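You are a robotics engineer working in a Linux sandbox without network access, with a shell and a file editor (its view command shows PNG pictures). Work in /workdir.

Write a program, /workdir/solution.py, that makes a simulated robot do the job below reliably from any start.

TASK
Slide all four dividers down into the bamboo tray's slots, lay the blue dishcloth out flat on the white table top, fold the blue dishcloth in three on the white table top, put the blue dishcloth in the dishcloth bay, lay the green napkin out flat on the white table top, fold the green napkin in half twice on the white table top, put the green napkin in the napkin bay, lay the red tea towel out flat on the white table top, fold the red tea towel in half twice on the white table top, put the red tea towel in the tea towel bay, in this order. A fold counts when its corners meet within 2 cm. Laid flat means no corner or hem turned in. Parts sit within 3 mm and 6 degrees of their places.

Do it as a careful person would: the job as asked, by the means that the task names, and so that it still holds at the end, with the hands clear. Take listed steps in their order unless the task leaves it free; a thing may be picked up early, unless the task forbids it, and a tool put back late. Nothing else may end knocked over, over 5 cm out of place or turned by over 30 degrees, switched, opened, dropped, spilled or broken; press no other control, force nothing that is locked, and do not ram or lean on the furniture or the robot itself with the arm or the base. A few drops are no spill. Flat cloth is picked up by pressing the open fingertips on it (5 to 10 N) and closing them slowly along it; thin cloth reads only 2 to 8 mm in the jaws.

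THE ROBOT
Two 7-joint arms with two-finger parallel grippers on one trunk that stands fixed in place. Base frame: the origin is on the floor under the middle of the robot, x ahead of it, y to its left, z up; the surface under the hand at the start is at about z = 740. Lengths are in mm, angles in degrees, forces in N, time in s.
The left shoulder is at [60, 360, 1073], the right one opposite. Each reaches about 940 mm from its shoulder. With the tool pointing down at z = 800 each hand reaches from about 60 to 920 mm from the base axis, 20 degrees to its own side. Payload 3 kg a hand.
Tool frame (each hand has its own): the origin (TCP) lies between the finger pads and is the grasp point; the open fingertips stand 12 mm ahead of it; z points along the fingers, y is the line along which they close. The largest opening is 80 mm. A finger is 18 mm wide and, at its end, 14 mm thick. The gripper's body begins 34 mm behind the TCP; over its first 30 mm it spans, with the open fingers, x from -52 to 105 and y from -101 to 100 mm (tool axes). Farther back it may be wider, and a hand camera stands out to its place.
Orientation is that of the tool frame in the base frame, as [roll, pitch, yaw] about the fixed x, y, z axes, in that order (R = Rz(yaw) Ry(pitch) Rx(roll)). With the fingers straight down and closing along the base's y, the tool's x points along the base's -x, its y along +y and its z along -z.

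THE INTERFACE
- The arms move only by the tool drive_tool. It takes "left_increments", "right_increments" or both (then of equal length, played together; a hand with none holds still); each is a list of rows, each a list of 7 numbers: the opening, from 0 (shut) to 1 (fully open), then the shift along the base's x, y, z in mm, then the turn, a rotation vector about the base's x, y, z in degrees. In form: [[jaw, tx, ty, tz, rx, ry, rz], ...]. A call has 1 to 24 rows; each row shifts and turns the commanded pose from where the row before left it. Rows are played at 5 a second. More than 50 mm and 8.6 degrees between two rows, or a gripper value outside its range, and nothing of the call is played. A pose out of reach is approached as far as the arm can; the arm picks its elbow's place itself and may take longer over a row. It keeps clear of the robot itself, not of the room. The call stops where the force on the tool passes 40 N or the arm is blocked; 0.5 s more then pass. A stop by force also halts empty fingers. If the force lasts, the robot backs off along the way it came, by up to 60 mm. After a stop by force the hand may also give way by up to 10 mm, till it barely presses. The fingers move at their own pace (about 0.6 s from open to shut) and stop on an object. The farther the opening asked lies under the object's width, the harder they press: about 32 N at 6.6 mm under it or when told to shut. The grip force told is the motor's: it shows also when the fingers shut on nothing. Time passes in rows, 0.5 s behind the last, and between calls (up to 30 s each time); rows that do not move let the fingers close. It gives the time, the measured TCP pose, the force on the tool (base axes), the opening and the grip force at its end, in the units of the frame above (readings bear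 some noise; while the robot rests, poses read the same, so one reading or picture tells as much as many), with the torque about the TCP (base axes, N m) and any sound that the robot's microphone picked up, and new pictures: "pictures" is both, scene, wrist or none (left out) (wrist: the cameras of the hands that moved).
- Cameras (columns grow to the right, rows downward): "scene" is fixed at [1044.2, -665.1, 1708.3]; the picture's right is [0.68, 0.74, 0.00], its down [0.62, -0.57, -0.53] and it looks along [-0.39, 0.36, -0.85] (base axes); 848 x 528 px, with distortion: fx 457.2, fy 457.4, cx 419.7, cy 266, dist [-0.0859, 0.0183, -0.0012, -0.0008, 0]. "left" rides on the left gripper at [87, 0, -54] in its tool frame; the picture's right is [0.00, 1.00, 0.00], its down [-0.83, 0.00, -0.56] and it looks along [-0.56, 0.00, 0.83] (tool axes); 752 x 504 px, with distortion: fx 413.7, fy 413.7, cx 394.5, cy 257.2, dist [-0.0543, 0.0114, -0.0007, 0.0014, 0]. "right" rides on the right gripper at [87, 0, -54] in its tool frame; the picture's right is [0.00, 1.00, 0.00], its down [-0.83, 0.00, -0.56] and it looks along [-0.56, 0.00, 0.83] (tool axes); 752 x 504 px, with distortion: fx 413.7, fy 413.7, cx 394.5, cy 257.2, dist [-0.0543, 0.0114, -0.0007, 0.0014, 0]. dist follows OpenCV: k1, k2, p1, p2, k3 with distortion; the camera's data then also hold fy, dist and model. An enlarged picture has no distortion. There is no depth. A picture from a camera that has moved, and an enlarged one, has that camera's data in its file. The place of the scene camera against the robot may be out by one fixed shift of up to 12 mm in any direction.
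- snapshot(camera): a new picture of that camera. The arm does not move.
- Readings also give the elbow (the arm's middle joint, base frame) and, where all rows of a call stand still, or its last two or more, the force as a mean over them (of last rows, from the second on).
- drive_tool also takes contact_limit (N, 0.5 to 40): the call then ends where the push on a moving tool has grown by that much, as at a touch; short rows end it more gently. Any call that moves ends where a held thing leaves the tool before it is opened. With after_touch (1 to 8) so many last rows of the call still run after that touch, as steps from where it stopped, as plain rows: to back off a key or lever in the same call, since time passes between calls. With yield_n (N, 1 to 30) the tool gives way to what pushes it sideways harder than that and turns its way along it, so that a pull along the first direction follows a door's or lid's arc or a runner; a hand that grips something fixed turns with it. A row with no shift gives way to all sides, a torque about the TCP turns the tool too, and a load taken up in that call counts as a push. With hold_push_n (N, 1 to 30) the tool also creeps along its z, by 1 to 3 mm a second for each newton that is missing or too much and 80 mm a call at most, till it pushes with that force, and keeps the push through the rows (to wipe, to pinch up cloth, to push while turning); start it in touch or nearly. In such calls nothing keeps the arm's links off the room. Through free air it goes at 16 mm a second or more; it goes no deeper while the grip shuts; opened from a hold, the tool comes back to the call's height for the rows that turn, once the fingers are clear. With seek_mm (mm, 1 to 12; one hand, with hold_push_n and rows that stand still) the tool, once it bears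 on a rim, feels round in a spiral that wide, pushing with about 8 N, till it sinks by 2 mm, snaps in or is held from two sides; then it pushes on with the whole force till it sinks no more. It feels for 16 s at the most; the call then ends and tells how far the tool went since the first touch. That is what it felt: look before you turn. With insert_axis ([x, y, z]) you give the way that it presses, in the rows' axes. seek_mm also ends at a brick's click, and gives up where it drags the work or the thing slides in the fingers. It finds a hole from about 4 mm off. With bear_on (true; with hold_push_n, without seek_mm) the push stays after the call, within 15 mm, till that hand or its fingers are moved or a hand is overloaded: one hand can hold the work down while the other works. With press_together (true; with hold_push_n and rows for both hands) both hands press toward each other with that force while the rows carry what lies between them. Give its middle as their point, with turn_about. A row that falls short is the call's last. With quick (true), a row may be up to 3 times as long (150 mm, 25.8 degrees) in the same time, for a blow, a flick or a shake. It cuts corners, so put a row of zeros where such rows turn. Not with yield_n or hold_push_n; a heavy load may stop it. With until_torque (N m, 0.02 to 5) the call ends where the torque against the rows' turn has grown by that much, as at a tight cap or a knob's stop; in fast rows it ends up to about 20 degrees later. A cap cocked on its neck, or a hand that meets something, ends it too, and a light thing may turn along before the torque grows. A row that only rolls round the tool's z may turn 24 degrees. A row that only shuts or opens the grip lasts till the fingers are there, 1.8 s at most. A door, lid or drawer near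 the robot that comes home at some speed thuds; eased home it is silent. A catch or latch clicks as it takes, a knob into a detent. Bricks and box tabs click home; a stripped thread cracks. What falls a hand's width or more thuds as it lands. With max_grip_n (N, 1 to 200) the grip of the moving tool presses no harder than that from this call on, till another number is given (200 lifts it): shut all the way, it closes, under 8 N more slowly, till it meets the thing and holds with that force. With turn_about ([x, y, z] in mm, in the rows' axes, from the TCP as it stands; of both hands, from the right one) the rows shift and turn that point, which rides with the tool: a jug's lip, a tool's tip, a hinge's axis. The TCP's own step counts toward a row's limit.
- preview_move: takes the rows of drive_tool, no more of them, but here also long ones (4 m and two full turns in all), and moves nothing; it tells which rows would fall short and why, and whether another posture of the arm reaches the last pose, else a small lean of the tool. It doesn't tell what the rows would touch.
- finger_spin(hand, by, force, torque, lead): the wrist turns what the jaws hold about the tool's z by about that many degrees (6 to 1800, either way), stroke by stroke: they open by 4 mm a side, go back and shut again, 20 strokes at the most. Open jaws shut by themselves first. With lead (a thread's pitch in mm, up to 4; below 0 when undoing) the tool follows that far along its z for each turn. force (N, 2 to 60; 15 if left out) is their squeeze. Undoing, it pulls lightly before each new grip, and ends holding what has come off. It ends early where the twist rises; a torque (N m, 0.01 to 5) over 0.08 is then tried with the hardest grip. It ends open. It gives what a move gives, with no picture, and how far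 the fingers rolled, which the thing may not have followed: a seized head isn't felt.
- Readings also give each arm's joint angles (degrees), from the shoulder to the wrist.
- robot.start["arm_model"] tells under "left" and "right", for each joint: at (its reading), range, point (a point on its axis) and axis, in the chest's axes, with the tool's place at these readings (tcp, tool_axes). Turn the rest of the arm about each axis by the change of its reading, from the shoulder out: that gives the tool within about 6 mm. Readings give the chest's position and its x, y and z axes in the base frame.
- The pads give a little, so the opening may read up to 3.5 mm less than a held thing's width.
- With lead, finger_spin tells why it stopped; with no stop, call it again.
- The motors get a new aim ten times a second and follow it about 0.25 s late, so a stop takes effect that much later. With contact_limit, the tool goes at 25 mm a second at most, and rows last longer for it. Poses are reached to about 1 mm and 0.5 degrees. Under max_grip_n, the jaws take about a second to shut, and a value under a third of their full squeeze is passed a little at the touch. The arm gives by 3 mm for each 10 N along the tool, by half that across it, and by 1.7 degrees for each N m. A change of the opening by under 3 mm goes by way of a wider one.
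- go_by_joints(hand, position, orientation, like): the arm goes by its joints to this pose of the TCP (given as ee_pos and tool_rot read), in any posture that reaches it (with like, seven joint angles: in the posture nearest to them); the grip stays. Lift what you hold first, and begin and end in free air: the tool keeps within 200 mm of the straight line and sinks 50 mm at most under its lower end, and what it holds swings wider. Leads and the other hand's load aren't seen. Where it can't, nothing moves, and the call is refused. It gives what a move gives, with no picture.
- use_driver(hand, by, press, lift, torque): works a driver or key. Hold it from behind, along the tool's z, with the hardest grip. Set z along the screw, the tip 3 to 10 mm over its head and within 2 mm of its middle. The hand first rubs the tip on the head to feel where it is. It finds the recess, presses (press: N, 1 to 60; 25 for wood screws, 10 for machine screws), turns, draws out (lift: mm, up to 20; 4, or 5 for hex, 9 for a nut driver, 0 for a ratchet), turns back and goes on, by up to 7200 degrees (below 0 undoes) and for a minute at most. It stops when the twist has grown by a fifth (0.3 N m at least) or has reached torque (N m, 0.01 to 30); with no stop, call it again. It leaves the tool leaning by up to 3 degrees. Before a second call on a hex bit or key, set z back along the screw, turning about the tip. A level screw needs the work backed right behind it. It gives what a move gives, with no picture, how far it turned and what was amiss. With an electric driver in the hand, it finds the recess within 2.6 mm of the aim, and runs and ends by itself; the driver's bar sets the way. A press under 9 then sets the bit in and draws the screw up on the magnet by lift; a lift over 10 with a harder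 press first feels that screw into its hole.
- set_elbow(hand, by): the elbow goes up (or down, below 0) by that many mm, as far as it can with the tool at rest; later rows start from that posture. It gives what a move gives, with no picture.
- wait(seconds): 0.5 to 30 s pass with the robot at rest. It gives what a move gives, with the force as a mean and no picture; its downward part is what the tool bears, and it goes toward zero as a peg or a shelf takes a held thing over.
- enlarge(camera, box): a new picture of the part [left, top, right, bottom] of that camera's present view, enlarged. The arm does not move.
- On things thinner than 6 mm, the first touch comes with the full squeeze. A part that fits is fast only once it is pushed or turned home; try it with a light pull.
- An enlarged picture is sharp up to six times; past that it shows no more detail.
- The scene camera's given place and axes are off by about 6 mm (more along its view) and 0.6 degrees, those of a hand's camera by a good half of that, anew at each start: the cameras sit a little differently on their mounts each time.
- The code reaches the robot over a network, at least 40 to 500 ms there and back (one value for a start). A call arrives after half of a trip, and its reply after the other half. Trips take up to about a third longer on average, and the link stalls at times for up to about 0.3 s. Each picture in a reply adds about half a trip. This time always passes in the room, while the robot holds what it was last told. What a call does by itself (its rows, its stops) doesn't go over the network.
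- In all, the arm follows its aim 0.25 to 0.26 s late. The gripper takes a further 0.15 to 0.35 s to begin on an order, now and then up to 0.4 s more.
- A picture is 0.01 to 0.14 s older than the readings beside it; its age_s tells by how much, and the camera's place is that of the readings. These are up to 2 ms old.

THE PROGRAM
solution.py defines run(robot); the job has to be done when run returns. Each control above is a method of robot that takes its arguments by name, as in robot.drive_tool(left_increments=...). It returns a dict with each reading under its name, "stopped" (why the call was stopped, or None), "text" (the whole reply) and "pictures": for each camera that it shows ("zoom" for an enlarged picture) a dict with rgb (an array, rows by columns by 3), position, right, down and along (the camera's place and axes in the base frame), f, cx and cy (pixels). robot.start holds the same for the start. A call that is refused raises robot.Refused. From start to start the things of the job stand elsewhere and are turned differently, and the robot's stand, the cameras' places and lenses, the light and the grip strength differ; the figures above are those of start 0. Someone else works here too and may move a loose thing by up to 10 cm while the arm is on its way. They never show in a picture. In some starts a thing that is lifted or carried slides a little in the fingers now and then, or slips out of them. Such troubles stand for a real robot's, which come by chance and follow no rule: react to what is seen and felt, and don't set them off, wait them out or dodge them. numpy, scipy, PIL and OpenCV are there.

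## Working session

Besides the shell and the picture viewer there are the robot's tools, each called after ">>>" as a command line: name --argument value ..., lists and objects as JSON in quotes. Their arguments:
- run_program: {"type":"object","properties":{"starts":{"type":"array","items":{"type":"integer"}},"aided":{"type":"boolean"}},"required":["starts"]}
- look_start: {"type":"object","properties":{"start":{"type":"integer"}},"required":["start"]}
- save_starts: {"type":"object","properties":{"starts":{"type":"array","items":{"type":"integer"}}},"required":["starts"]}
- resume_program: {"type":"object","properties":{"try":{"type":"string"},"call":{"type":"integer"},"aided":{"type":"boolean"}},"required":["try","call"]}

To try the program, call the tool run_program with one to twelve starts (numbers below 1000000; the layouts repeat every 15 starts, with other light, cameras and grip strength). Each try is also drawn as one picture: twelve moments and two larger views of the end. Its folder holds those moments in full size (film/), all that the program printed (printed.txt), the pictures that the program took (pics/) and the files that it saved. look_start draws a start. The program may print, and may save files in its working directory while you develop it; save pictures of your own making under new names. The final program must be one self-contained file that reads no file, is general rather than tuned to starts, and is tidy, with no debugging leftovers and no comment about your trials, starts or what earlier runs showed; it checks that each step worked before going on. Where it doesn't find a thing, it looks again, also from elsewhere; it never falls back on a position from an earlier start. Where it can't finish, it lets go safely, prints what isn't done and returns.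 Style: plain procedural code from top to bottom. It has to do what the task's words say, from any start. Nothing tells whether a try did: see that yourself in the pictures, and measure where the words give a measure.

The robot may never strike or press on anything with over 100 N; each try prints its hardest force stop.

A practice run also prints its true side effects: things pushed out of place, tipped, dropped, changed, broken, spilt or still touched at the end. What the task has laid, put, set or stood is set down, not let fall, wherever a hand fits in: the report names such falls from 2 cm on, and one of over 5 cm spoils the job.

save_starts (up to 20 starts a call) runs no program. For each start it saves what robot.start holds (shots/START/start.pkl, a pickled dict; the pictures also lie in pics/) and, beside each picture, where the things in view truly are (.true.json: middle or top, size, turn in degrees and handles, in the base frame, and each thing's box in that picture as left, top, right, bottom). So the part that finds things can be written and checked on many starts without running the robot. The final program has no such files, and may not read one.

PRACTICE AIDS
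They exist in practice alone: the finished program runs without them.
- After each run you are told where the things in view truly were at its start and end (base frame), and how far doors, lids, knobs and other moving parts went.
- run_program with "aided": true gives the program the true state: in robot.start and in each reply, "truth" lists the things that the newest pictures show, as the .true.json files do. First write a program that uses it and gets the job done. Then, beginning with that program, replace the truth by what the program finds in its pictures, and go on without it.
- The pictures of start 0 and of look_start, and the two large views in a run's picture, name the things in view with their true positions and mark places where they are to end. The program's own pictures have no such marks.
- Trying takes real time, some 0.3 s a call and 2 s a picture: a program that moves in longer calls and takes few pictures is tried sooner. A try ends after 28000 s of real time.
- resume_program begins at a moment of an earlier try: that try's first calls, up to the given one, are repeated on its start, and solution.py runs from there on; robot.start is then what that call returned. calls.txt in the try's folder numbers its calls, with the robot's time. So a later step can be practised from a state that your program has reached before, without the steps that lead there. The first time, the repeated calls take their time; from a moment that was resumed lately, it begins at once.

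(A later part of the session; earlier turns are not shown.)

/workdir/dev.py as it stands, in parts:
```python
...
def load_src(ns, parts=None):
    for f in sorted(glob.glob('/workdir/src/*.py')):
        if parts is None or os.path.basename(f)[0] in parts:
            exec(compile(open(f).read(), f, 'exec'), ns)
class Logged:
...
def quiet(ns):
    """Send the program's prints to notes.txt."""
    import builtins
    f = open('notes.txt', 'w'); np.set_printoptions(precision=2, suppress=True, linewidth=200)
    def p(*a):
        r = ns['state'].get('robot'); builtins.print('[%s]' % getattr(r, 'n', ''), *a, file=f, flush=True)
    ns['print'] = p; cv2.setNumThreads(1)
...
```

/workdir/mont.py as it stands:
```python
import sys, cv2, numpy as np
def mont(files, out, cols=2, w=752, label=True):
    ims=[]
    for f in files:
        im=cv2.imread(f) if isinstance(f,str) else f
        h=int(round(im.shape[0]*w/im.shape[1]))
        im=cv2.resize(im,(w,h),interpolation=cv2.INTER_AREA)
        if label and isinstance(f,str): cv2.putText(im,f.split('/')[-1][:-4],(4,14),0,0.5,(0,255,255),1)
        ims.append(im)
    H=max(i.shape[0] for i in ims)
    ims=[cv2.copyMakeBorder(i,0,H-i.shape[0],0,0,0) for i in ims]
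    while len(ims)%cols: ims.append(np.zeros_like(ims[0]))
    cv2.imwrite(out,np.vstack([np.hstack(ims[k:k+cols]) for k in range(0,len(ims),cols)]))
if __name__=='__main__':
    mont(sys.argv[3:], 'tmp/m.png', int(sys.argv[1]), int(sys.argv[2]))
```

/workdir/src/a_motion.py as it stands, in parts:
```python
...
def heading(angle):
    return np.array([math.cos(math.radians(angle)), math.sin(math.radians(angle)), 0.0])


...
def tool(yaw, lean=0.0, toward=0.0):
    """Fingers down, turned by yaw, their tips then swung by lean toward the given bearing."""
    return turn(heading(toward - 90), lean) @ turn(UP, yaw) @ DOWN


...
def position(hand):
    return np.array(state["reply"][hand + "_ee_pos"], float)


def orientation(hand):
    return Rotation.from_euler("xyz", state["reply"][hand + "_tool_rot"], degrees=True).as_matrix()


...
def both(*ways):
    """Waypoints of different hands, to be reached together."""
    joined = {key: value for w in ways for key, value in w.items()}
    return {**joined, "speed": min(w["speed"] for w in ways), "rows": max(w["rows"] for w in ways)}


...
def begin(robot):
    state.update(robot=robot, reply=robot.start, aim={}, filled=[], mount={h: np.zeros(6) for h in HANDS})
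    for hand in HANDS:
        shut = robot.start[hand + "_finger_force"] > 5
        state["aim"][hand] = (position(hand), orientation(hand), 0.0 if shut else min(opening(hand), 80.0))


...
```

View /workdir/tmp/m.png

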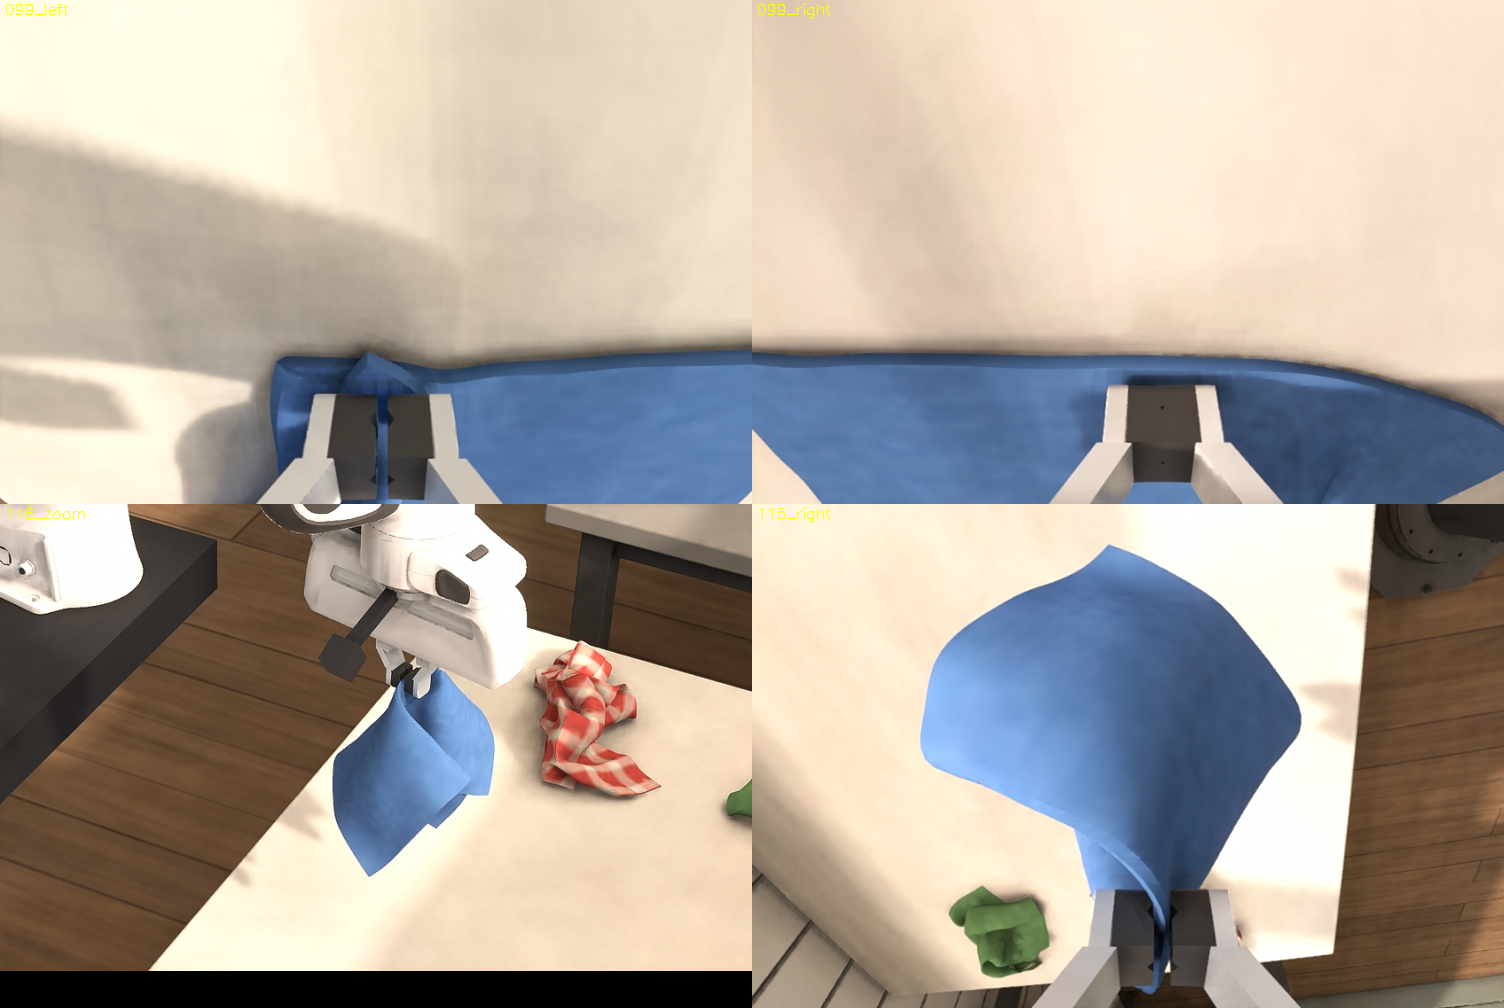

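```bash
cd /workdir && python3 mont.py 2 752 runs/011_start57/pics/093_right.png runs/011_start57/pics/101_right.png runs/011_start57/pics/109_right.png runs/011_start57/pics/119_right.png; python3 -c "import mujoco" 2>&1 | tail -1
```

```text
(no output)
```

View /workdir/tmp/m.png

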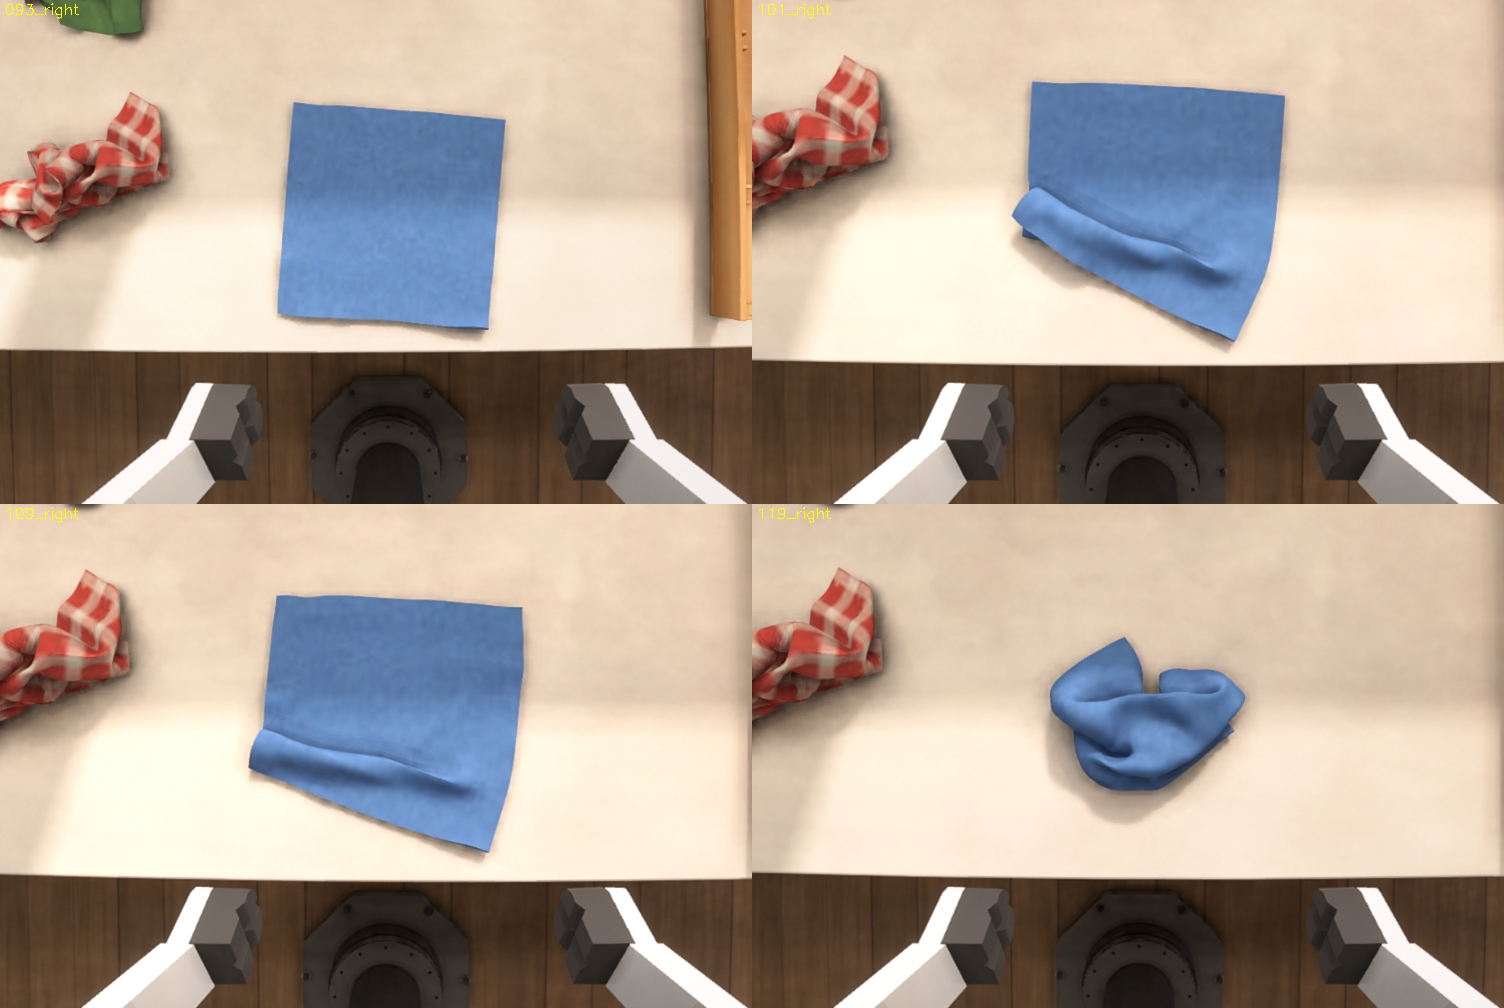

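```bash
cd /workdir && cp solution.py exp2.py && cat > solution.py <<'EOF'
import sys, time, os, traceback
sys.path.insert(0, '/workdir')
import dev
dev.load_src(globals()); dev.quiet(globals())
CONF = [(90,0,0,0,0),(90,15,15,0,0),(90,25,25,0,0),
        (45,0,0,0,0),(45,0,30,0,0),(45,15,15,0,0),
        (135,0,0,0,0),(135,30,0,0,0),(135,15,15,0,0),
        (0,0,0,0,0),(0,0,30,0,0),(0,10,40,0,0),
        (180,0,0,0,0),(180,30,0,0,0),(180,40,10,0,0),
        (90,0,0,45,-45),(90,20,20,45,-45),(90,0,0,-45,45),
        (90,0,0,90,0),(90,0,0,90,90),(90,20,20,25,-25),
        (20,0,35,0,0),(160,35,0,0,0),(70,15,25,0,0),
        (110,25,15,0,0),(90,35,35,0,0),(90,0,0,45,45),
        (90,20,20,45,45),(0,0,20,0,0),(180,20,0,0,0),
        (90,0,30,90,0),(90,10,10,0,0),(60,10,30,0,0),(120,30,10,0,0),(30,5,25,0,0),(150,25,5,0,0)]
def run(robot):
    robot = dev.Logged(robot); begin(robot)
    k = int(os.getcwd().split('start')[-1]) % 12
    for axis, ll, lr, tl, tr in CONF[3 * k:3 * k + 3]:
        u = heading(axis); c = np.array([610., 0, 850])
        Rs = {h: tool(axis - 90 - 90 * SIDE[h] + t, lean, axis - 90 - 90 * SIDE[h] + t) for h, t, lean in zip(HANDS, (tl, tr), (ll, lr))}
        go(both(*[way(h, c + [0, SIDE[h] * 200, 60], Rs[h], 44, speed=500) for h in HANDS]))
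        go(both(*[way(h, c + SIDE[h] * 140 * u, speed=300) for h in HANDS]))
        d0 = np.linalg.norm(position('left') - position('right'))
        r = go(both(*[way(h, c + SIDE[h] * 35 * u, speed=60) for h in HANDS]))
        print('probe', axis, ll, lr, tl, tr, 'from', d0.round(), 'to', np.linalg.norm(position('left') - position('right')).round(),
              [np.round(np.degrees(Rotation.from_matrix(orientation(h) @ Rs[h].T).magnitude())) for h in HANDS], position('left'), position('right'), (r['stopped'] or '')[:80])
        go(both(*[way(h, c + SIDE[h] * 140 * u, speed=300) for h in HANDS]), both(*[way(h, c + [0, SIDE[h] * 200, 60], speed=400) for h in HANDS]))
EOF
```

```text
(no output)
```

>>> run_program --starts '[0,1,14,15,16,17,18,19,32,21,22,23]'

```text
start 0: the program ran to its end; ended at 23 s after 12 calls; force stops 0; side effects: none; picture: runs/012_start0/film.png
truly, at the start (base frame, mm): tray divider middle [514.0, -163.0, 760.0], turned -85.0 degrees; tray divider middle [582.0, -229.0, 760.0], turned -83.0 degrees; tray divider middle [654.0, -225.0, 760.0], turned -91.0 degrees; tray divider middle [829.0, -235.0, 760.0], turned 128.0 degrees; blue dishcloth middle [560.0, 104.0, 755.0]; white table top top [820.0, -200.0, 740.0], turned -90.0 degrees; dishcloth bay top [575.0, -555.0, 745.0], turned -90.0 degrees; green napkin middle [815.0, 99.0, 756.0]; napkin bay top [725.0, -555.0, 745.0], turned -90.0 degrees; red tea towel middle [696.0, 326.0, 766.0]; tea towel bay top [902.0, -555.0, 745.0], turned -90.0 degrees
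truly, at the end (base frame, mm): tray divider middle [514.0, -163.0, 760.0], turned -85.0 degrees; tray divider middle [582.0, -229.0, 760.0], turned -83.0 degrees; tray divider middle [654.0, -225.0, 760.0], turned -91.0 degrees; tray divider middle [829.0, -235.0, 760.0], turned 128.0 degrees; blue dishcloth middle [560.0, 104.0, 755.0]; white table top top [820.0, -200.0, 740.0], turned -90.0 degrees; dishcloth bay top [575.0, -555.0, 745.0], turned -90.0 degrees; green napkin middle [815.0, 99.0, 756.0]; napkin bay top [725.0, -555.0, 745.0], turned -90.0 degrees; red tea towel middle [696.0, 326.0, 766.0]; tea towel bay top [902.0, -555.0, 745.0], turned -90.0 degrees; bamboo drawer tray middle [752.0, -555.0, 763.0], turned -90.0 degrees

start 1: the program ran to its end; ended at 26 s after 12 calls; force stops 0; side effects: none; picture: runs/012_start1/film.png
truly, at the start (base frame, mm): tray divider middle [525.0, -196.0, 760.0], turned 85.0 degrees; tray divider middle [595.0, -228.0, 760.0], turned -86.0 degrees; tray divider middle [659.0, -128.0, 760.0], turned -90.0 degrees; tray divider middle [874.0, -220.0, 760.0], turned 86.0 degrees; blue dishcloth middle [569.0, 85.0, 755.0]; white table top top [820.0, -200.0, 740.0], turned -90.0 degrees; dishcloth bay top [575.0, -555.0, 745.0], turned -90.0 degrees; green napkin middle [833.0, 88.0, 758.0]; napkin bay top [725.0, -555.0, 745.0], turned -90.0 degrees; red tea towel middle [669.0, 342.0, 758.0]; tea towel bay top [902.0, -555.0, 745.0], turned -90.0 degrees
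truly, at the end (base frame, mm): tray divider middle [525.0, -196.0, 760.0], turned 85.0 degrees; tray divider middle [595.0, -228.0, 760.0], turned -86.0 degrees; tray divider middle [659.0, -128.0, 760.0], turned -90.0 degrees; tray divider middle [874.0, -220.0, 760.0], turned 86.0 degrees; blue dishcloth middle [569.0, 85.0, 755.0]; white table top top [820.0, -200.0, 740.0], turned -90.0 degrees; dishcloth bay top [575.0, -555.0, 745.0], turned -90.0 degrees; green napkin middle [833.0, 88.0, 758.0]; napkin bay top [725.0, -555.0, 745.0], turned -90.0 degrees; red tea towel middle [669.0, 342.0, 758.0]; tea towel bay top [902.0, -555.0, 745.0], turned -90.0 degrees; bamboo drawer tray middle [752.0, -555.0, 763.0], turned -90.0 degrees

start 14: the program ran to its end; ended at 26 s after 12 calls; force stops 0; side effects: none; picture: runs/012_start14/film.png
truly, at the start (base frame, mm): tray divider middle [502.0, -123.0, 760.0], turned -88.0 degrees; tray divider middle [639.0, -80.0, 760.0], turned -67.0 degrees; tray divider middle [867.0, -73.0, 760.0], turned -89.0 degrees; tray divider middle [770.0, -101.0, 760.0], turned -83.0 degrees; blue dishcloth middle [570.0, 202.0, 756.0]; white table top top [820.0, -100.0, 740.0], turned -90.0 degrees; dishcloth bay top [575.0, -455.0, 745.0], turned -90.0 degrees; green napkin middle [816.0, 187.0, 756.0]; napkin bay top [725.0, -455.0, 745.0], turned -90.0 degrees; red tea towel middle [675.0, 426.0, 759.0]; tea towel bay top [902.0, -455.0, 745.0], turned -90.0 degrees; bamboo drawer tray middle [752.0, -455.0, 763.0], turned -90.0 degrees
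truly, at the end (base frame, mm): tray divider middle [502.0, -123.0, 760.0], turned -88.0 degrees; tray divider middle [639.0, -80.0, 760.0], turned -67.0 degrees; tray divider middle [867.0, -73.0, 760.0], turned -89.0 degrees; tray divider middle [770.0, -101.0, 760.0], turned -83.0 degrees; blue dishcloth middle [570.0, 202.0, 756.0]; white table top top [820.0, -100.0, 740.0], turned -90.0 degrees; dishcloth bay top [575.0, -455.0, 745.0], turned -90.0 degrees; green napkin middle [816.0, 187.0, 756.0]; napkin bay top [725.0, -455.0, 745.0], turned -90.0 degrees; red tea towel middle [675.0, 426.0, 759.0]; tea towel bay top [902.0, -455.0, 745.0], turned -90.0 degrees; bamboo drawer tray middle [752.0, -455.0, 763.0], turned -90.0 degrees

start 15: the program ran to its end; ended at 30 s after 12 calls; force stops 0; side effects: none; picture: runs/012_start15/film.png
truly, at the start (base frame, mm): tray divider middle [514.0, -163.0, 760.0], turned -85.0 degrees; tray divider middle [582.0, -229.0, 760.0], turned -83.0 degrees; tray divider middle [654.0, -225.0, 760.0], turned -91.0 degrees; tray divider middle [829.0, -235.0, 760.0], turned 128.0 degrees; blue dishcloth middle [560.0, 104.0, 755.0]; white table top top [820.0, -200.0, 740.0], turned -90.0 degrees; dishcloth bay top [575.0, -555.0, 745.0], turned -90.0 degrees; green napkin middle [815.0, 99.0, 756.0]; napkin bay top [725.0, -555.0, 745.0], turned -90.0 degrees; red tea towel middle [696.0, 326.0, 766.0]; tea towel bay top [902.0, -555.0, 745.0], turned -90.0 degrees
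truly, at the end (base frame, mm): tray divider middle [514.0, -163.0, 760.0], turned -85.0 degrees; tray divider middle [582.0, -229.0, 760.0], turned -83.0 degrees; tray divider middle [654.0, -225.0, 760.0], turned -91.0 degrees; tray divider middle [829.0, -235.0, 760.0], turned 128.0 degrees; blue dishcloth middle [560.0, 104.0, 755.0]; white table top top [820.0, -200.0, 740.0], turned -90.0 degrees; dishcloth bay top [575.0, -555.0, 745.0], turned -90.0 degrees; green napkin middle [815.0, 99.0, 756.0]; napkin bay top [725.0, -555.0, 745.0], turned -90.0 degrees; red tea towel middle [696.0, 326.0, 766.0]; tea towel bay top [902.0, -555.0, 745.0], turned -90.0 degrees

start 16: the program ran to its end; ended at 26 s after 12 calls; force stops 0; side effects: none; picture: runs/012_start16/film.png
truly, at the start (base frame, mm): tray divider middle [525.0, -196.0, 760.0], turned 85.0 degrees; tray divider middle [595.0, -228.0, 760.0], turned -86.0 degrees; tray divider middle [659.0, -128.0, 760.0], turned -90.0 degrees; tray divider middle [874.0, -220.0, 760.0], turned 86.0 degrees; blue dishcloth middle [569.0, 85.0, 755.0]; white table top top [820.0, -200.0, 740.0], turned -90.0 degrees; dishcloth bay top [575.0, -555.0, 745.0], turned -90.0 degrees; green napkin middle [833.0, 88.0, 758.0]; napkin bay top [725.0, -555.0, 745.0], turned -90.0 degrees; red tea towel middle [669.0, 342.0, 758.0]; tea towel bay top [902.0, -555.0, 745.0], turned -90.0 degrees
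truly, at the end (base frame, mm): tray divider middle [525.0, -196.0, 760.0], turned 85.0 degrees; tray divider middle [595.0, -228.0, 760.0], turned -86.0 degrees; tray divider middle [659.0, -128.0, 760.0], turned -90.0 degrees; tray divider middle [874.0, -220.0, 760.0], turned 86.0 degrees; blue dishcloth middle [569.0, 85.0, 755.0]; white table top top [820.0, -200.0, 740.0], turned -90.0 degrees; dishcloth bay top [575.0, -555.0, 745.0], turned -90.0 degrees; green napkin middle [833.0, 88.0, 758.0]; napkin bay top [725.0, -555.0, 745.0], turned -90.0 degrees; red tea towel middle [669.0, 342.0, 758.0]; tea towel bay top [902.0, -555.0, 745.0], turned -90.0 degrees; bamboo drawer tray middle [752.0, -555.0, 763.0], turned -90.0 degrees

start 17: the program ran to its end; ended at 24 s after 12 calls; force stops 3, the hardest at 64 N; side effects: none; picture: runs/012_start17/film.png
truly, at the start (base frame, mm): tray divider middle [552.0, -233.0, 760.0], turned -100.0 degrees; tray divider middle [643.0, -226.0, 760.0], turned -91.0 degrees; tray divider middle [706.0, -232.0, 760.0], turned -77.0 degrees; tray divider middle [844.0, -189.0, 760.0], turned 68.0 degrees; blue dishcloth middle [557.0, 93.0, 754.0]; white table top top [820.0, -200.0, 740.0], turned -90.0 degrees; dishcloth bay top [575.0, -555.0, 745.0], turned -90.0 degrees; green napkin middle [814.0, 87.0, 755.0]; napkin bay top [725.0, -555.0, 745.0], turned -90.0 degrees; red tea towel middle [684.0, 306.0, 759.0]; tea towel bay top [902.0, -555.0, 745.0], turned -90.0 degrees; bamboo drawer tray middle [752.0, -555.0, 763.0], turned -90.0 degrees
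truly, at the end (base frame, mm): tray divider middle [552.0, -233.0, 760.0], turned -100.0 degrees; tray divider middle [643.0, -226.0, 760.0], turned -91.0 degrees; tray divider middle [706.0, -232.0, 760.0], turned -77.0 degrees; tray divider middle [844.0, -189.0, 760.0], turned 68.0 degrees; blue dishcloth middle [557.0, 93.0, 754.0]; white table top top [820.0, -200.0, 740.0], turned -90.0 degrees; dishcloth bay top [575.0, -555.0, 745.0], turned -90.0 degrees; green napkin middle [814.0, 87.0, 755.0]; napkin bay top [725.0, -555.0, 745.0], turned -90.0 degrees; red tea towel middle [684.0, 306.0, 759.0]; tea towel bay top [902.0, -555.0, 745.0], turned -90.0 degrees; bamboo drawer tray middle [752.0, -555.0, 763.0], turned -90.0 degrees

start 18: the program ran to its end; ended at 22 s after 12 calls; force stops 1, the hardest at 48 N; side effects: none; picture: runs/012_start18/film.png
truly, at the start (base frame, mm): tray divider middle [541.0, -120.0, 760.0], turned -78.0 degrees; tray divider middle [614.0, -92.0, 760.0], turned -92.0 degrees; tray divider middle [669.0, -19.0, 760.0], turned 87.0 degrees; tray divider middle [838.0, -93.0, 760.0], turned -64.0 degrees; blue dishcloth middle [570.0, 202.0, 756.0]; white table top top [820.0, -100.0, 740.0], turned -90.0 degrees; dishcloth bay top [575.0, -455.0, 745.0], turned -90.0 degrees; green napkin middle [791.0, 194.0, 757.0]; napkin bay top [725.0, -455.0, 745.0], turned -90.0 degrees; red tea towel middle [697.0, 456.0, 760.0]; tea towel bay top [902.0, -455.0, 745.0], turned -90.0 degrees; bamboo drawer tray middle [752.0, -455.0, 763.0], turned -90.0 degrees
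truly, at the end (base frame, mm): tray divider middle [541.0, -120.0, 760.0], turned -78.0 degrees; tray divider middle [614.0, -92.0, 760.0], turned -92.0 degrees; tray divider middle [669.0, -19.0, 760.0], turned 87.0 degrees; tray divider middle [838.0, -93.0, 760.0], turned -64.0 degrees; blue dishcloth middle [570.0, 202.0, 756.0]; white table top top [820.0, -100.0, 740.0], turned -90.0 degrees; dishcloth bay top [575.0, -455.0, 745.0], turned -90.0 degrees; green napkin middle [791.0, 194.0, 757.0]; napkin bay top [725.0, -455.0, 745.0], turned -90.0 degrees; red tea towel middle [697.0, 456.0, 760.0]; tea towel bay top [902.0, -455.0, 745.0], turned -90.0 degrees; bamboo drawer tray middle [752.0, -455.0, 763.0], turned -90.0 degrees

start 19: the program ran to its end; ended at 28 s after 12 calls; force stops 0; side effects: none; picture: runs/012_start19/film.png
truly, at the start (base frame, mm): tray divider middle [543.0, -125.0, 760.0], turned 101.0 degrees; tray divider middle [653.0, -8.0, 760.0], turned -85.0 degrees; tray divider middle [880.0, -132.0, 760.0], turned 75.0 degrees; tray divider middle [764.0, -117.0, 760.0], turned -99.0 degrees; blue dishcloth middle [558.0, 220.0, 754.0]; white table top top [820.0, -100.0, 740.0], turned -90.0 degrees; dishcloth bay top [575.0, -455.0, 745.0], turned -90.0 degrees; green napkin middle [827.0, 188.0, 755.0]; napkin bay top [725.0, -455.0, 745.0], turned -90.0 degrees; red tea towel middle [676.0, 466.0, 760.0]; tea towel bay top [902.0, -455.0, 745.0], turned -90.0 degrees; bamboo drawer tray middle [752.0, -455.0, 763.0], turned -90.0 degrees
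truly, at the end (base frame, mm): tray divider middle [543.0, -125.0, 760.0], turned 101.0 degrees; tray divider middle [653.0, -8.0, 760.0], turned -85.0 degrees; tray divider middle [880.0, -132.0, 760.0], turned 75.0 degrees; tray divider middle [764.0, -117.0, 760.0], turned -99.0 degrees; blue dishcloth middle [558.0, 220.0, 754.0]; white table top top [820.0, -100.0, 740.0], turned -90.0 degrees; dishcloth bay top [575.0, -455.0, 745.0], turned -90.0 degrees; green napkin middle [827.0, 188.0, 755.0]; napkin bay top [725.0, -455.0, 745.0], turned -90.0 degrees; red tea towel middle [676.0, 466.0, 760.0]; tea towel bay top [902.0, -455.0, 745.0], turned -90.0 degrees; bamboo drawer tray middle [752.0, -455.0, 763.0], turned -90.0 degrees

start 32: the program ran to its end; ended at 26 s after 12 calls; force stops 0; side effects: none; picture: runs/012_start32/film.png
truly, at the start (base frame, mm): tray divider middle [552.0, -233.0, 760.0], turned -100.0 degrees; tray divider middle [643.0, -226.0, 760.0], turned -91.0 degrees; tray divider middle [706.0, -232.0, 760.0], turned -77.0 degrees; tray divider middle [844.0, -189.0, 760.0], turned 68.0 degrees; blue dishcloth middle [557.0, 93.0, 754.0]; white table top top [820.0, -200.0, 740.0], turned -90.0 degrees; dishcloth bay top [575.0, -555.0, 745.0], turned -90.0 degrees; green napkin middle [814.0, 87.0, 755.0]; napkin bay top [725.0, -555.0, 745.0], turned -90.0 degrees; red tea towel middle [684.0, 306.0, 759.0]; tea towel bay top [902.0, -555.0, 745.0], turned -90.0 degrees; bamboo drawer tray middle [752.0, -555.0, 763.0], turned -90.0 degrees
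truly, at the end (base frame, mm): tray divider middle [552.0, -233.0, 760.0], turned -100.0 degrees; tray divider middle [643.0, -226.0, 760.0], turned -91.0 degrees; tray divider middle [706.0, -232.0, 760.0], turned -77.0 degrees; tray divider middle [844.0, -189.0, 760.0], turned 68.0 degrees; blue dishcloth middle [557.0, 93.0, 754.0]; white table top top [820.0, -200.0, 740.0], turned -90.0 degrees; dishcloth bay top [575.0, -555.0, 745.0], turned -90.0 degrees; green napkin middle [814.0, 87.0, 755.0]; napkin bay top [725.0, -555.0, 745.0], turned -90.0 degrees; red tea towel middle [684.0, 306.0, 759.0]; tea towel bay top [902.0, -555.0, 745.0], turned -90.0 degrees; bamboo drawer tray middle [752.0, -555.0, 763.0], turned -90.0 degrees

start 21: the program ran to its end; ended at 29 s after 12 calls; force stops 0; side effects: none; picture: runs/012_start21/film.png
truly, at the start (base frame, mm): tray divider middle [546.0, -111.0, 760.0], turned -90.0 degrees; tray divider middle [592.0, -90.0, 760.0], turned -86.0 degrees; tray divider middle [672.0, -117.0, 760.0], turned 106.0 degrees; tray divider middle [787.0, -122.0, 760.0], turned 94.0 degrees; blue dishcloth middle [570.0, 202.0, 756.0]; white table top top [820.0, -100.0, 740.0], turned -90.0 degrees; dishcloth bay top [575.0, -455.0, 745.0], turned -90.0 degrees; green napkin middle [791.0, 194.0, 757.0]; napkin bay top [725.0, -455.0, 745.0], turned -90.0 degrees; red tea towel middle [682.0, 435.0, 761.0]; tea towel bay top [902.0, -455.0, 745.0], turned -90.0 degrees; bamboo drawer tray middle [752.0, -455.0, 763.0], turned -90.0 degrees
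truly, at the end (base frame, mm): tray divider middle [546.0, -111.0, 760.0], turned -90.0 degrees; tray divider middle [592.0, -90.0, 760.0], turned -86.0 degrees; tray divider middle [672.0, -117.0, 760.0], turned 106.0 degrees; tray divider middle [787.0, -122.0, 760.0], turned 94.0 degrees; blue dishcloth middle [570.0, 202.0, 756.0]; white table top top [820.0, -100.0, 740.0], turned -90.0 degrees; dishcloth bay top [575.0, -455.0, 745.0], turned -90.0 degrees; green napkin middle [791.0, 194.0, 757.0]; napkin bay top [725.0, -455.0, 745.0], turned -90.0 degrees; red tea towel middle [682.0, 435.0, 761.0]; tea towel bay top [902.0, -455.0, 745.0], turned -90.0 degrees; bamboo drawer tray middle [752.0, -455.0, 763.0], turned -90.0 degrees

start 22: the program ran to its end; ended at 28 s after 12 calls; force stops 1, the hardest at 50 N; side effects: none; picture: runs/012_start22/film.png
truly, at the start (base frame, mm): tray divider middle [542.0, -163.0, 760.0], turned -100.0 degrees; tray divider middle [637.0, -81.0, 760.0], turned -93.0 degrees; tray divider middle [835.0, -141.0, 760.0], turned -89.0 degrees; tray divider middle [715.0, -115.0, 760.0], turned -91.0 degrees; blue dishcloth middle [554.0, 134.0, 755.0]; white table top top [820.0, -150.0, 740.0], turned -90.0 degrees; dishcloth bay top [575.0, -505.0, 745.0], turned -90.0 degrees; green napkin middle [803.0, 166.0, 759.0]; napkin bay top [725.0, -505.0, 745.0], turned -90.0 degrees; red tea towel middle [648.0, 387.0, 761.0]; tea towel bay top [902.0, -505.0, 745.0], turned -90.0 degrees; bamboo drawer tray middle [752.0, -505.0, 763.0], turned -90.0 degrees
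truly, at the end (base frame, mm): tray divider middle [542.0, -163.0, 760.0], turned -100.0 degrees; tray divider middle [637.0, -81.0, 760.0], turned -93.0 degrees; tray divider middle [835.0, -141.0, 760.0], turned -89.0 degrees; tray divider middle [715.0, -115.0, 760.0], turned -91.0 degrees; blue dishcloth middle [554.0, 134.0, 755.0]; white table top top [820.0, -150.0, 740.0], turned -90.0 degrees; dishcloth bay top [575.0, -505.0, 745.0], turned -90.0 degrees; green napkin middle [803.0, 166.0, 759.0]; napkin bay top [725.0, -505.0, 745.0], turned -90.0 degrees; red tea towel middle [648.0, 387.0, 761.0]; tea towel bay top [902.0, -505.0, 745.0], turned -90.0 degrees; bamboo drawer tray middle [752.0, -505.0, 763.0], turned -90.0 degrees

start 23: the program ran to its end; ended at 30 s after 12 calls; force stops 0; side effects: none; picture: runs/012_start23/film.png
truly, at the start (base frame, mm): tray divider middle [537.0, -195.0, 760.0], turned -102.0 degrees; tray divider middle [627.0, -202.0, 760.0], turned -96.0 degrees; tray divider middle [675.0, -210.0, 760.0], turned -90.0 degrees; tray divider middle [869.0, -225.0, 760.0], turned -109.0 degrees; blue dishcloth middle [570.0, 102.0, 756.0]; white table top top [820.0, -200.0, 740.0], turned -90.0 degrees; dishcloth bay top [575.0, -555.0, 745.0], turned -90.0 degrees; green napkin middle [791.0, 94.0, 757.0]; napkin bay top [725.0, -555.0, 745.0], turned -90.0 degrees; red tea towel middle [736.0, 334.0, 761.0]; tea towel bay top [902.0, -555.0, 745.0], turned -90.0 degrees
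truly, at the end (base frame, mm): tray divider middle [537.0, -195.0, 760.0], turned -102.0 degrees; tray divider middle [627.0, -202.0, 760.0], turned -96.0 degrees; tray divider middle [675.0, -210.0, 760.0], turned -90.0 degrees; tray divider middle [869.0, -225.0, 760.0], turned -109.0 degrees; blue dishcloth middle [570.0, 102.0, 756.0]; white table top top [820.0, -200.0, 740.0], turned -90.0 degrees; dishcloth bay top [575.0, -555.0, 745.0], turned -90.0 degrees; green napkin middle [791.0, 94.0, 757.0]; napkin bay top [725.0, -555.0, 745.0], turned -90.0 degrees; red tea towel middle [736.0, 334.0, 761.0]; tea towel bay top [902.0, -555.0, 745.0], turned -90.0 degrees; bamboo drawer tray middle [752.0, -555.0, 763.0], turned -90.0 degrees
```

```bash
cd /workdir && cat runs/012*/notes.txt | sed 's/np.float64//g' | cut -d' ' -f2- | sort -k2,2n | cut -c1-200
```

```text
probe 0 0 0 0 0 from 277.0 to 228.0 [(0.0), (0.0)] [724.7   0.9 849.7] [497.    0.3 850.4] stopped in row 4 (left hand): the arm was blocked (arm near the other arm); the 
probe 0 0 20 0 0 from 281.0 to 171.0 [(0.0), (0.0)] [695.4   1.1 851.4] [524.4  -0.5 849.3] stopped in row 7 (left hand): the arm was blocked (arm near the other arm); the 
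probe 0 0 30 0 0 from 281.0 to 98.0 [(0.0), (0.0)] [661.   -0.6 849.9] [562.9  -0.  850.7] 
probe 0 10 40 0 0 from 277.0 to 69.0 [(0.0), (0.0)] [644.4  -1.  848.3] [575.6  -0.9 849.8] 
probe 20 0 35 0 0 from 278.0 to 72.0 [(0.0), (0.0)] [644.4  12.8 848.5] [576.5 -11.9 850. ] 
probe 30 5 25 0 0 from 280.0 to 74.0 [(0.0), (1.0)] [642.3  20.1 849.7] [578.6 -17.4 850.3] 
probe 45 0 0 0 0 from 279.0 to 106.0 [(0.0), (0.0)] [647.   38.9 850.4] [575.6 -40.  850.1] stopped in row 9 (left hand): the arm was blocked (arm near the other arm); the 
probe 45 0 30 0 0 from 281.0 to 93.0 [(0.0), (0.0)] [642.2  33.1 850.8] [575.4 -32.  849.9] stopped in row 9 (left hand): the arm was blocked (arm near the other arm); the 
probe 45 15 15 0 0 from 279.0 to 76.0 [(0.0), (0.0)] [636.6  28.3 850.1] [583.7 -26.4 850.7] 
probe 60 10 30 0 0 from 275.0 to 73.0 [(0.0), (0.0)] [628.1  34.6 850. ] [594.1 -29.8 851.3] 
probe 70 15 25 0 0 from 278.0 to 71.0 [(0.0), (0.0)] [622.9  34.1 849.6] [599.9 -33.  849.5] 
probe 90 0 0 -45 45 from 284.0 to 149.0 [(6.0), (6.0)] [615.2  73.8 847.7] [616.2 -75.  846.2] stopped in row 9 (left hand): the force on the tool passed its limit at 47 N (th
probe 90 0 0 0 0 from 279.0 to 111.0 [(0.0), (0.0)] [609.4  55.9 850.1] [609.9 -54.7 850.4] stopped in row 9 (left hand): the arm was blocked (arm near the other arm); the 
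probe 90 0 0 45 -45 from 282.0 to 156.0 [(3.0), (3.0)] [613.9  76.2 845.9] [614.  -79.4 845.6] stopped in row 8 (left hand): the force on the tool passed its limit at 55 N (th
probe 90 0 0 45 45 from 280.0 to 106.0 [(0.0), (0.0)] [609.4  52.8 846.5] [610.4 -53.1 849.9] stopped in row 9 (left hand): the arm was blocked (hand on the other arm); the c
probe 90 0 0 90 0 from 279.0 to 149.0 [(3.0), (3.0)] [615.2  74.4 845.2] [615.9 -74.4 847.1] stopped in row 9 (left hand): the arm was blocked (hand on the other arm); the c
probe 90 0 0 90 90 from 279.0 to 199.0 [(2.0), (2.0)] [615.   99.2 848. ] [615.1 -99.4 846.2] stopped in row 7 (left hand): the force on the tool passed its limit at 48 N (th
probe 90 0 30 90 0 from 283.0 to 115.0 [(4.0), (4.0)] [619.5  57.7 845.8] [617.4 -57.7 850.1] stopped in row 9 (left hand): the force on the tool passed its limit at 50 N (th
probe 90 10 10 0 0 from 278.0 to 86.0 [(1.0), (1.0)] [611.6  44.1 850.5] [613.2 -41.5 851.2] 
probe 90 15 15 0 0 from 279.0 to 76.0 [(1.0), (0.0)] [610.9  38.2 850.2] [611.1 -38.  849.8] 
probe 90 20 20 25 -25 from 281.0 to 78.0 [(1.0), (2.0)] [610.9  39.3 849.9] [612.5 -38.7 850.5] 
probe 90 20 20 45 -45 from 281.0 to 129.0 [(5.0), (3.0)] [614.  60. 848.] [615.2 -68.6 847.9] stopped in row 9 (left hand): the force on the tool passed its limit at 64 N (th
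probe 90 20 20 45 45 from 280.0 to 70.0 [(0.0), (0.0)] [610.   35.2 849.4] [610.1 -34.4 850.2] 
probe 90 25 25 0 0 from 279.0 to 71.0 [(0.0), (0.0)] [609.2  34.6 850. ] [609.3 -36.2 849.3] 
probe 90 35 35 0 0 from 280.0 to 72.0 [(0.0), (1.0)] [612.   36.6 848.9] [609.  -35.3 846.5] 
probe 110 25 15 0 0 from 281.0 to 70.0 [(0.0), (0.0)] [597.8  32.8 852.1] [622.1 -33.3 849.6] 
probe 120 30 10 0 0 from 280.0 to 70.0 [(0.0), (0.0)] [592.7  30.4 849.2] [627.8 -30.4 849.5] 
probe 135 0 0 0 0 from 276.0 to 168.0 [(0.0), (0.0)] [549.   59.7 850.3] [668.1 -58.9 851.4] 
probe 135 15 15 0 0 from 282.0 to 76.0 [(0.0), (1.0)] [584.5  25.1 849. ] [636.5 -29.9 850.7] 
probe 135 30 0 0 0 from 279.0 to 74.0 [(0.0), (0.0)] [585.7  24.3 849.1] [638.1 -27.8 848.8] 
probe 150 25 5 0 0 from 281.0 to 75.0 [(0.0), (0.0)] [577.5  18.9 850.5] [642.  -19.1 850.9] 
probe 160 35 0 0 0 from 278.0 to 78.0 [(0.0), (0.0)] [571.8  13.2 850.2] [645.6 -13.2 848. ] 
probe 180 0 0 0 0 from 280.0 to 261.0 [(0.0), (0.0)] [476.5   1.1 850.9] [737.9  -0.1 851.1] 
probe 180 20 0 0 0 from 280.0 to 170.0 [(0.0), (0.0)] [525.3   0.3 850.5] [695.6  -0.4 849.7] stopped in row 7 (left hand): the arm was blocked (arm near the other arm); the 
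probe 180 30 0 0 0 from 278.0 to 101.0 [(0.0), (0.0)] [556.9   4.8 850.9] [658.1   1.2 853.9] 
probe 180 40 10 0 0 from 275.0 to 71.0 [(0.0), (0.0)] [572.3   1.2 852.3] [643.6   1.8 847.8] 
```

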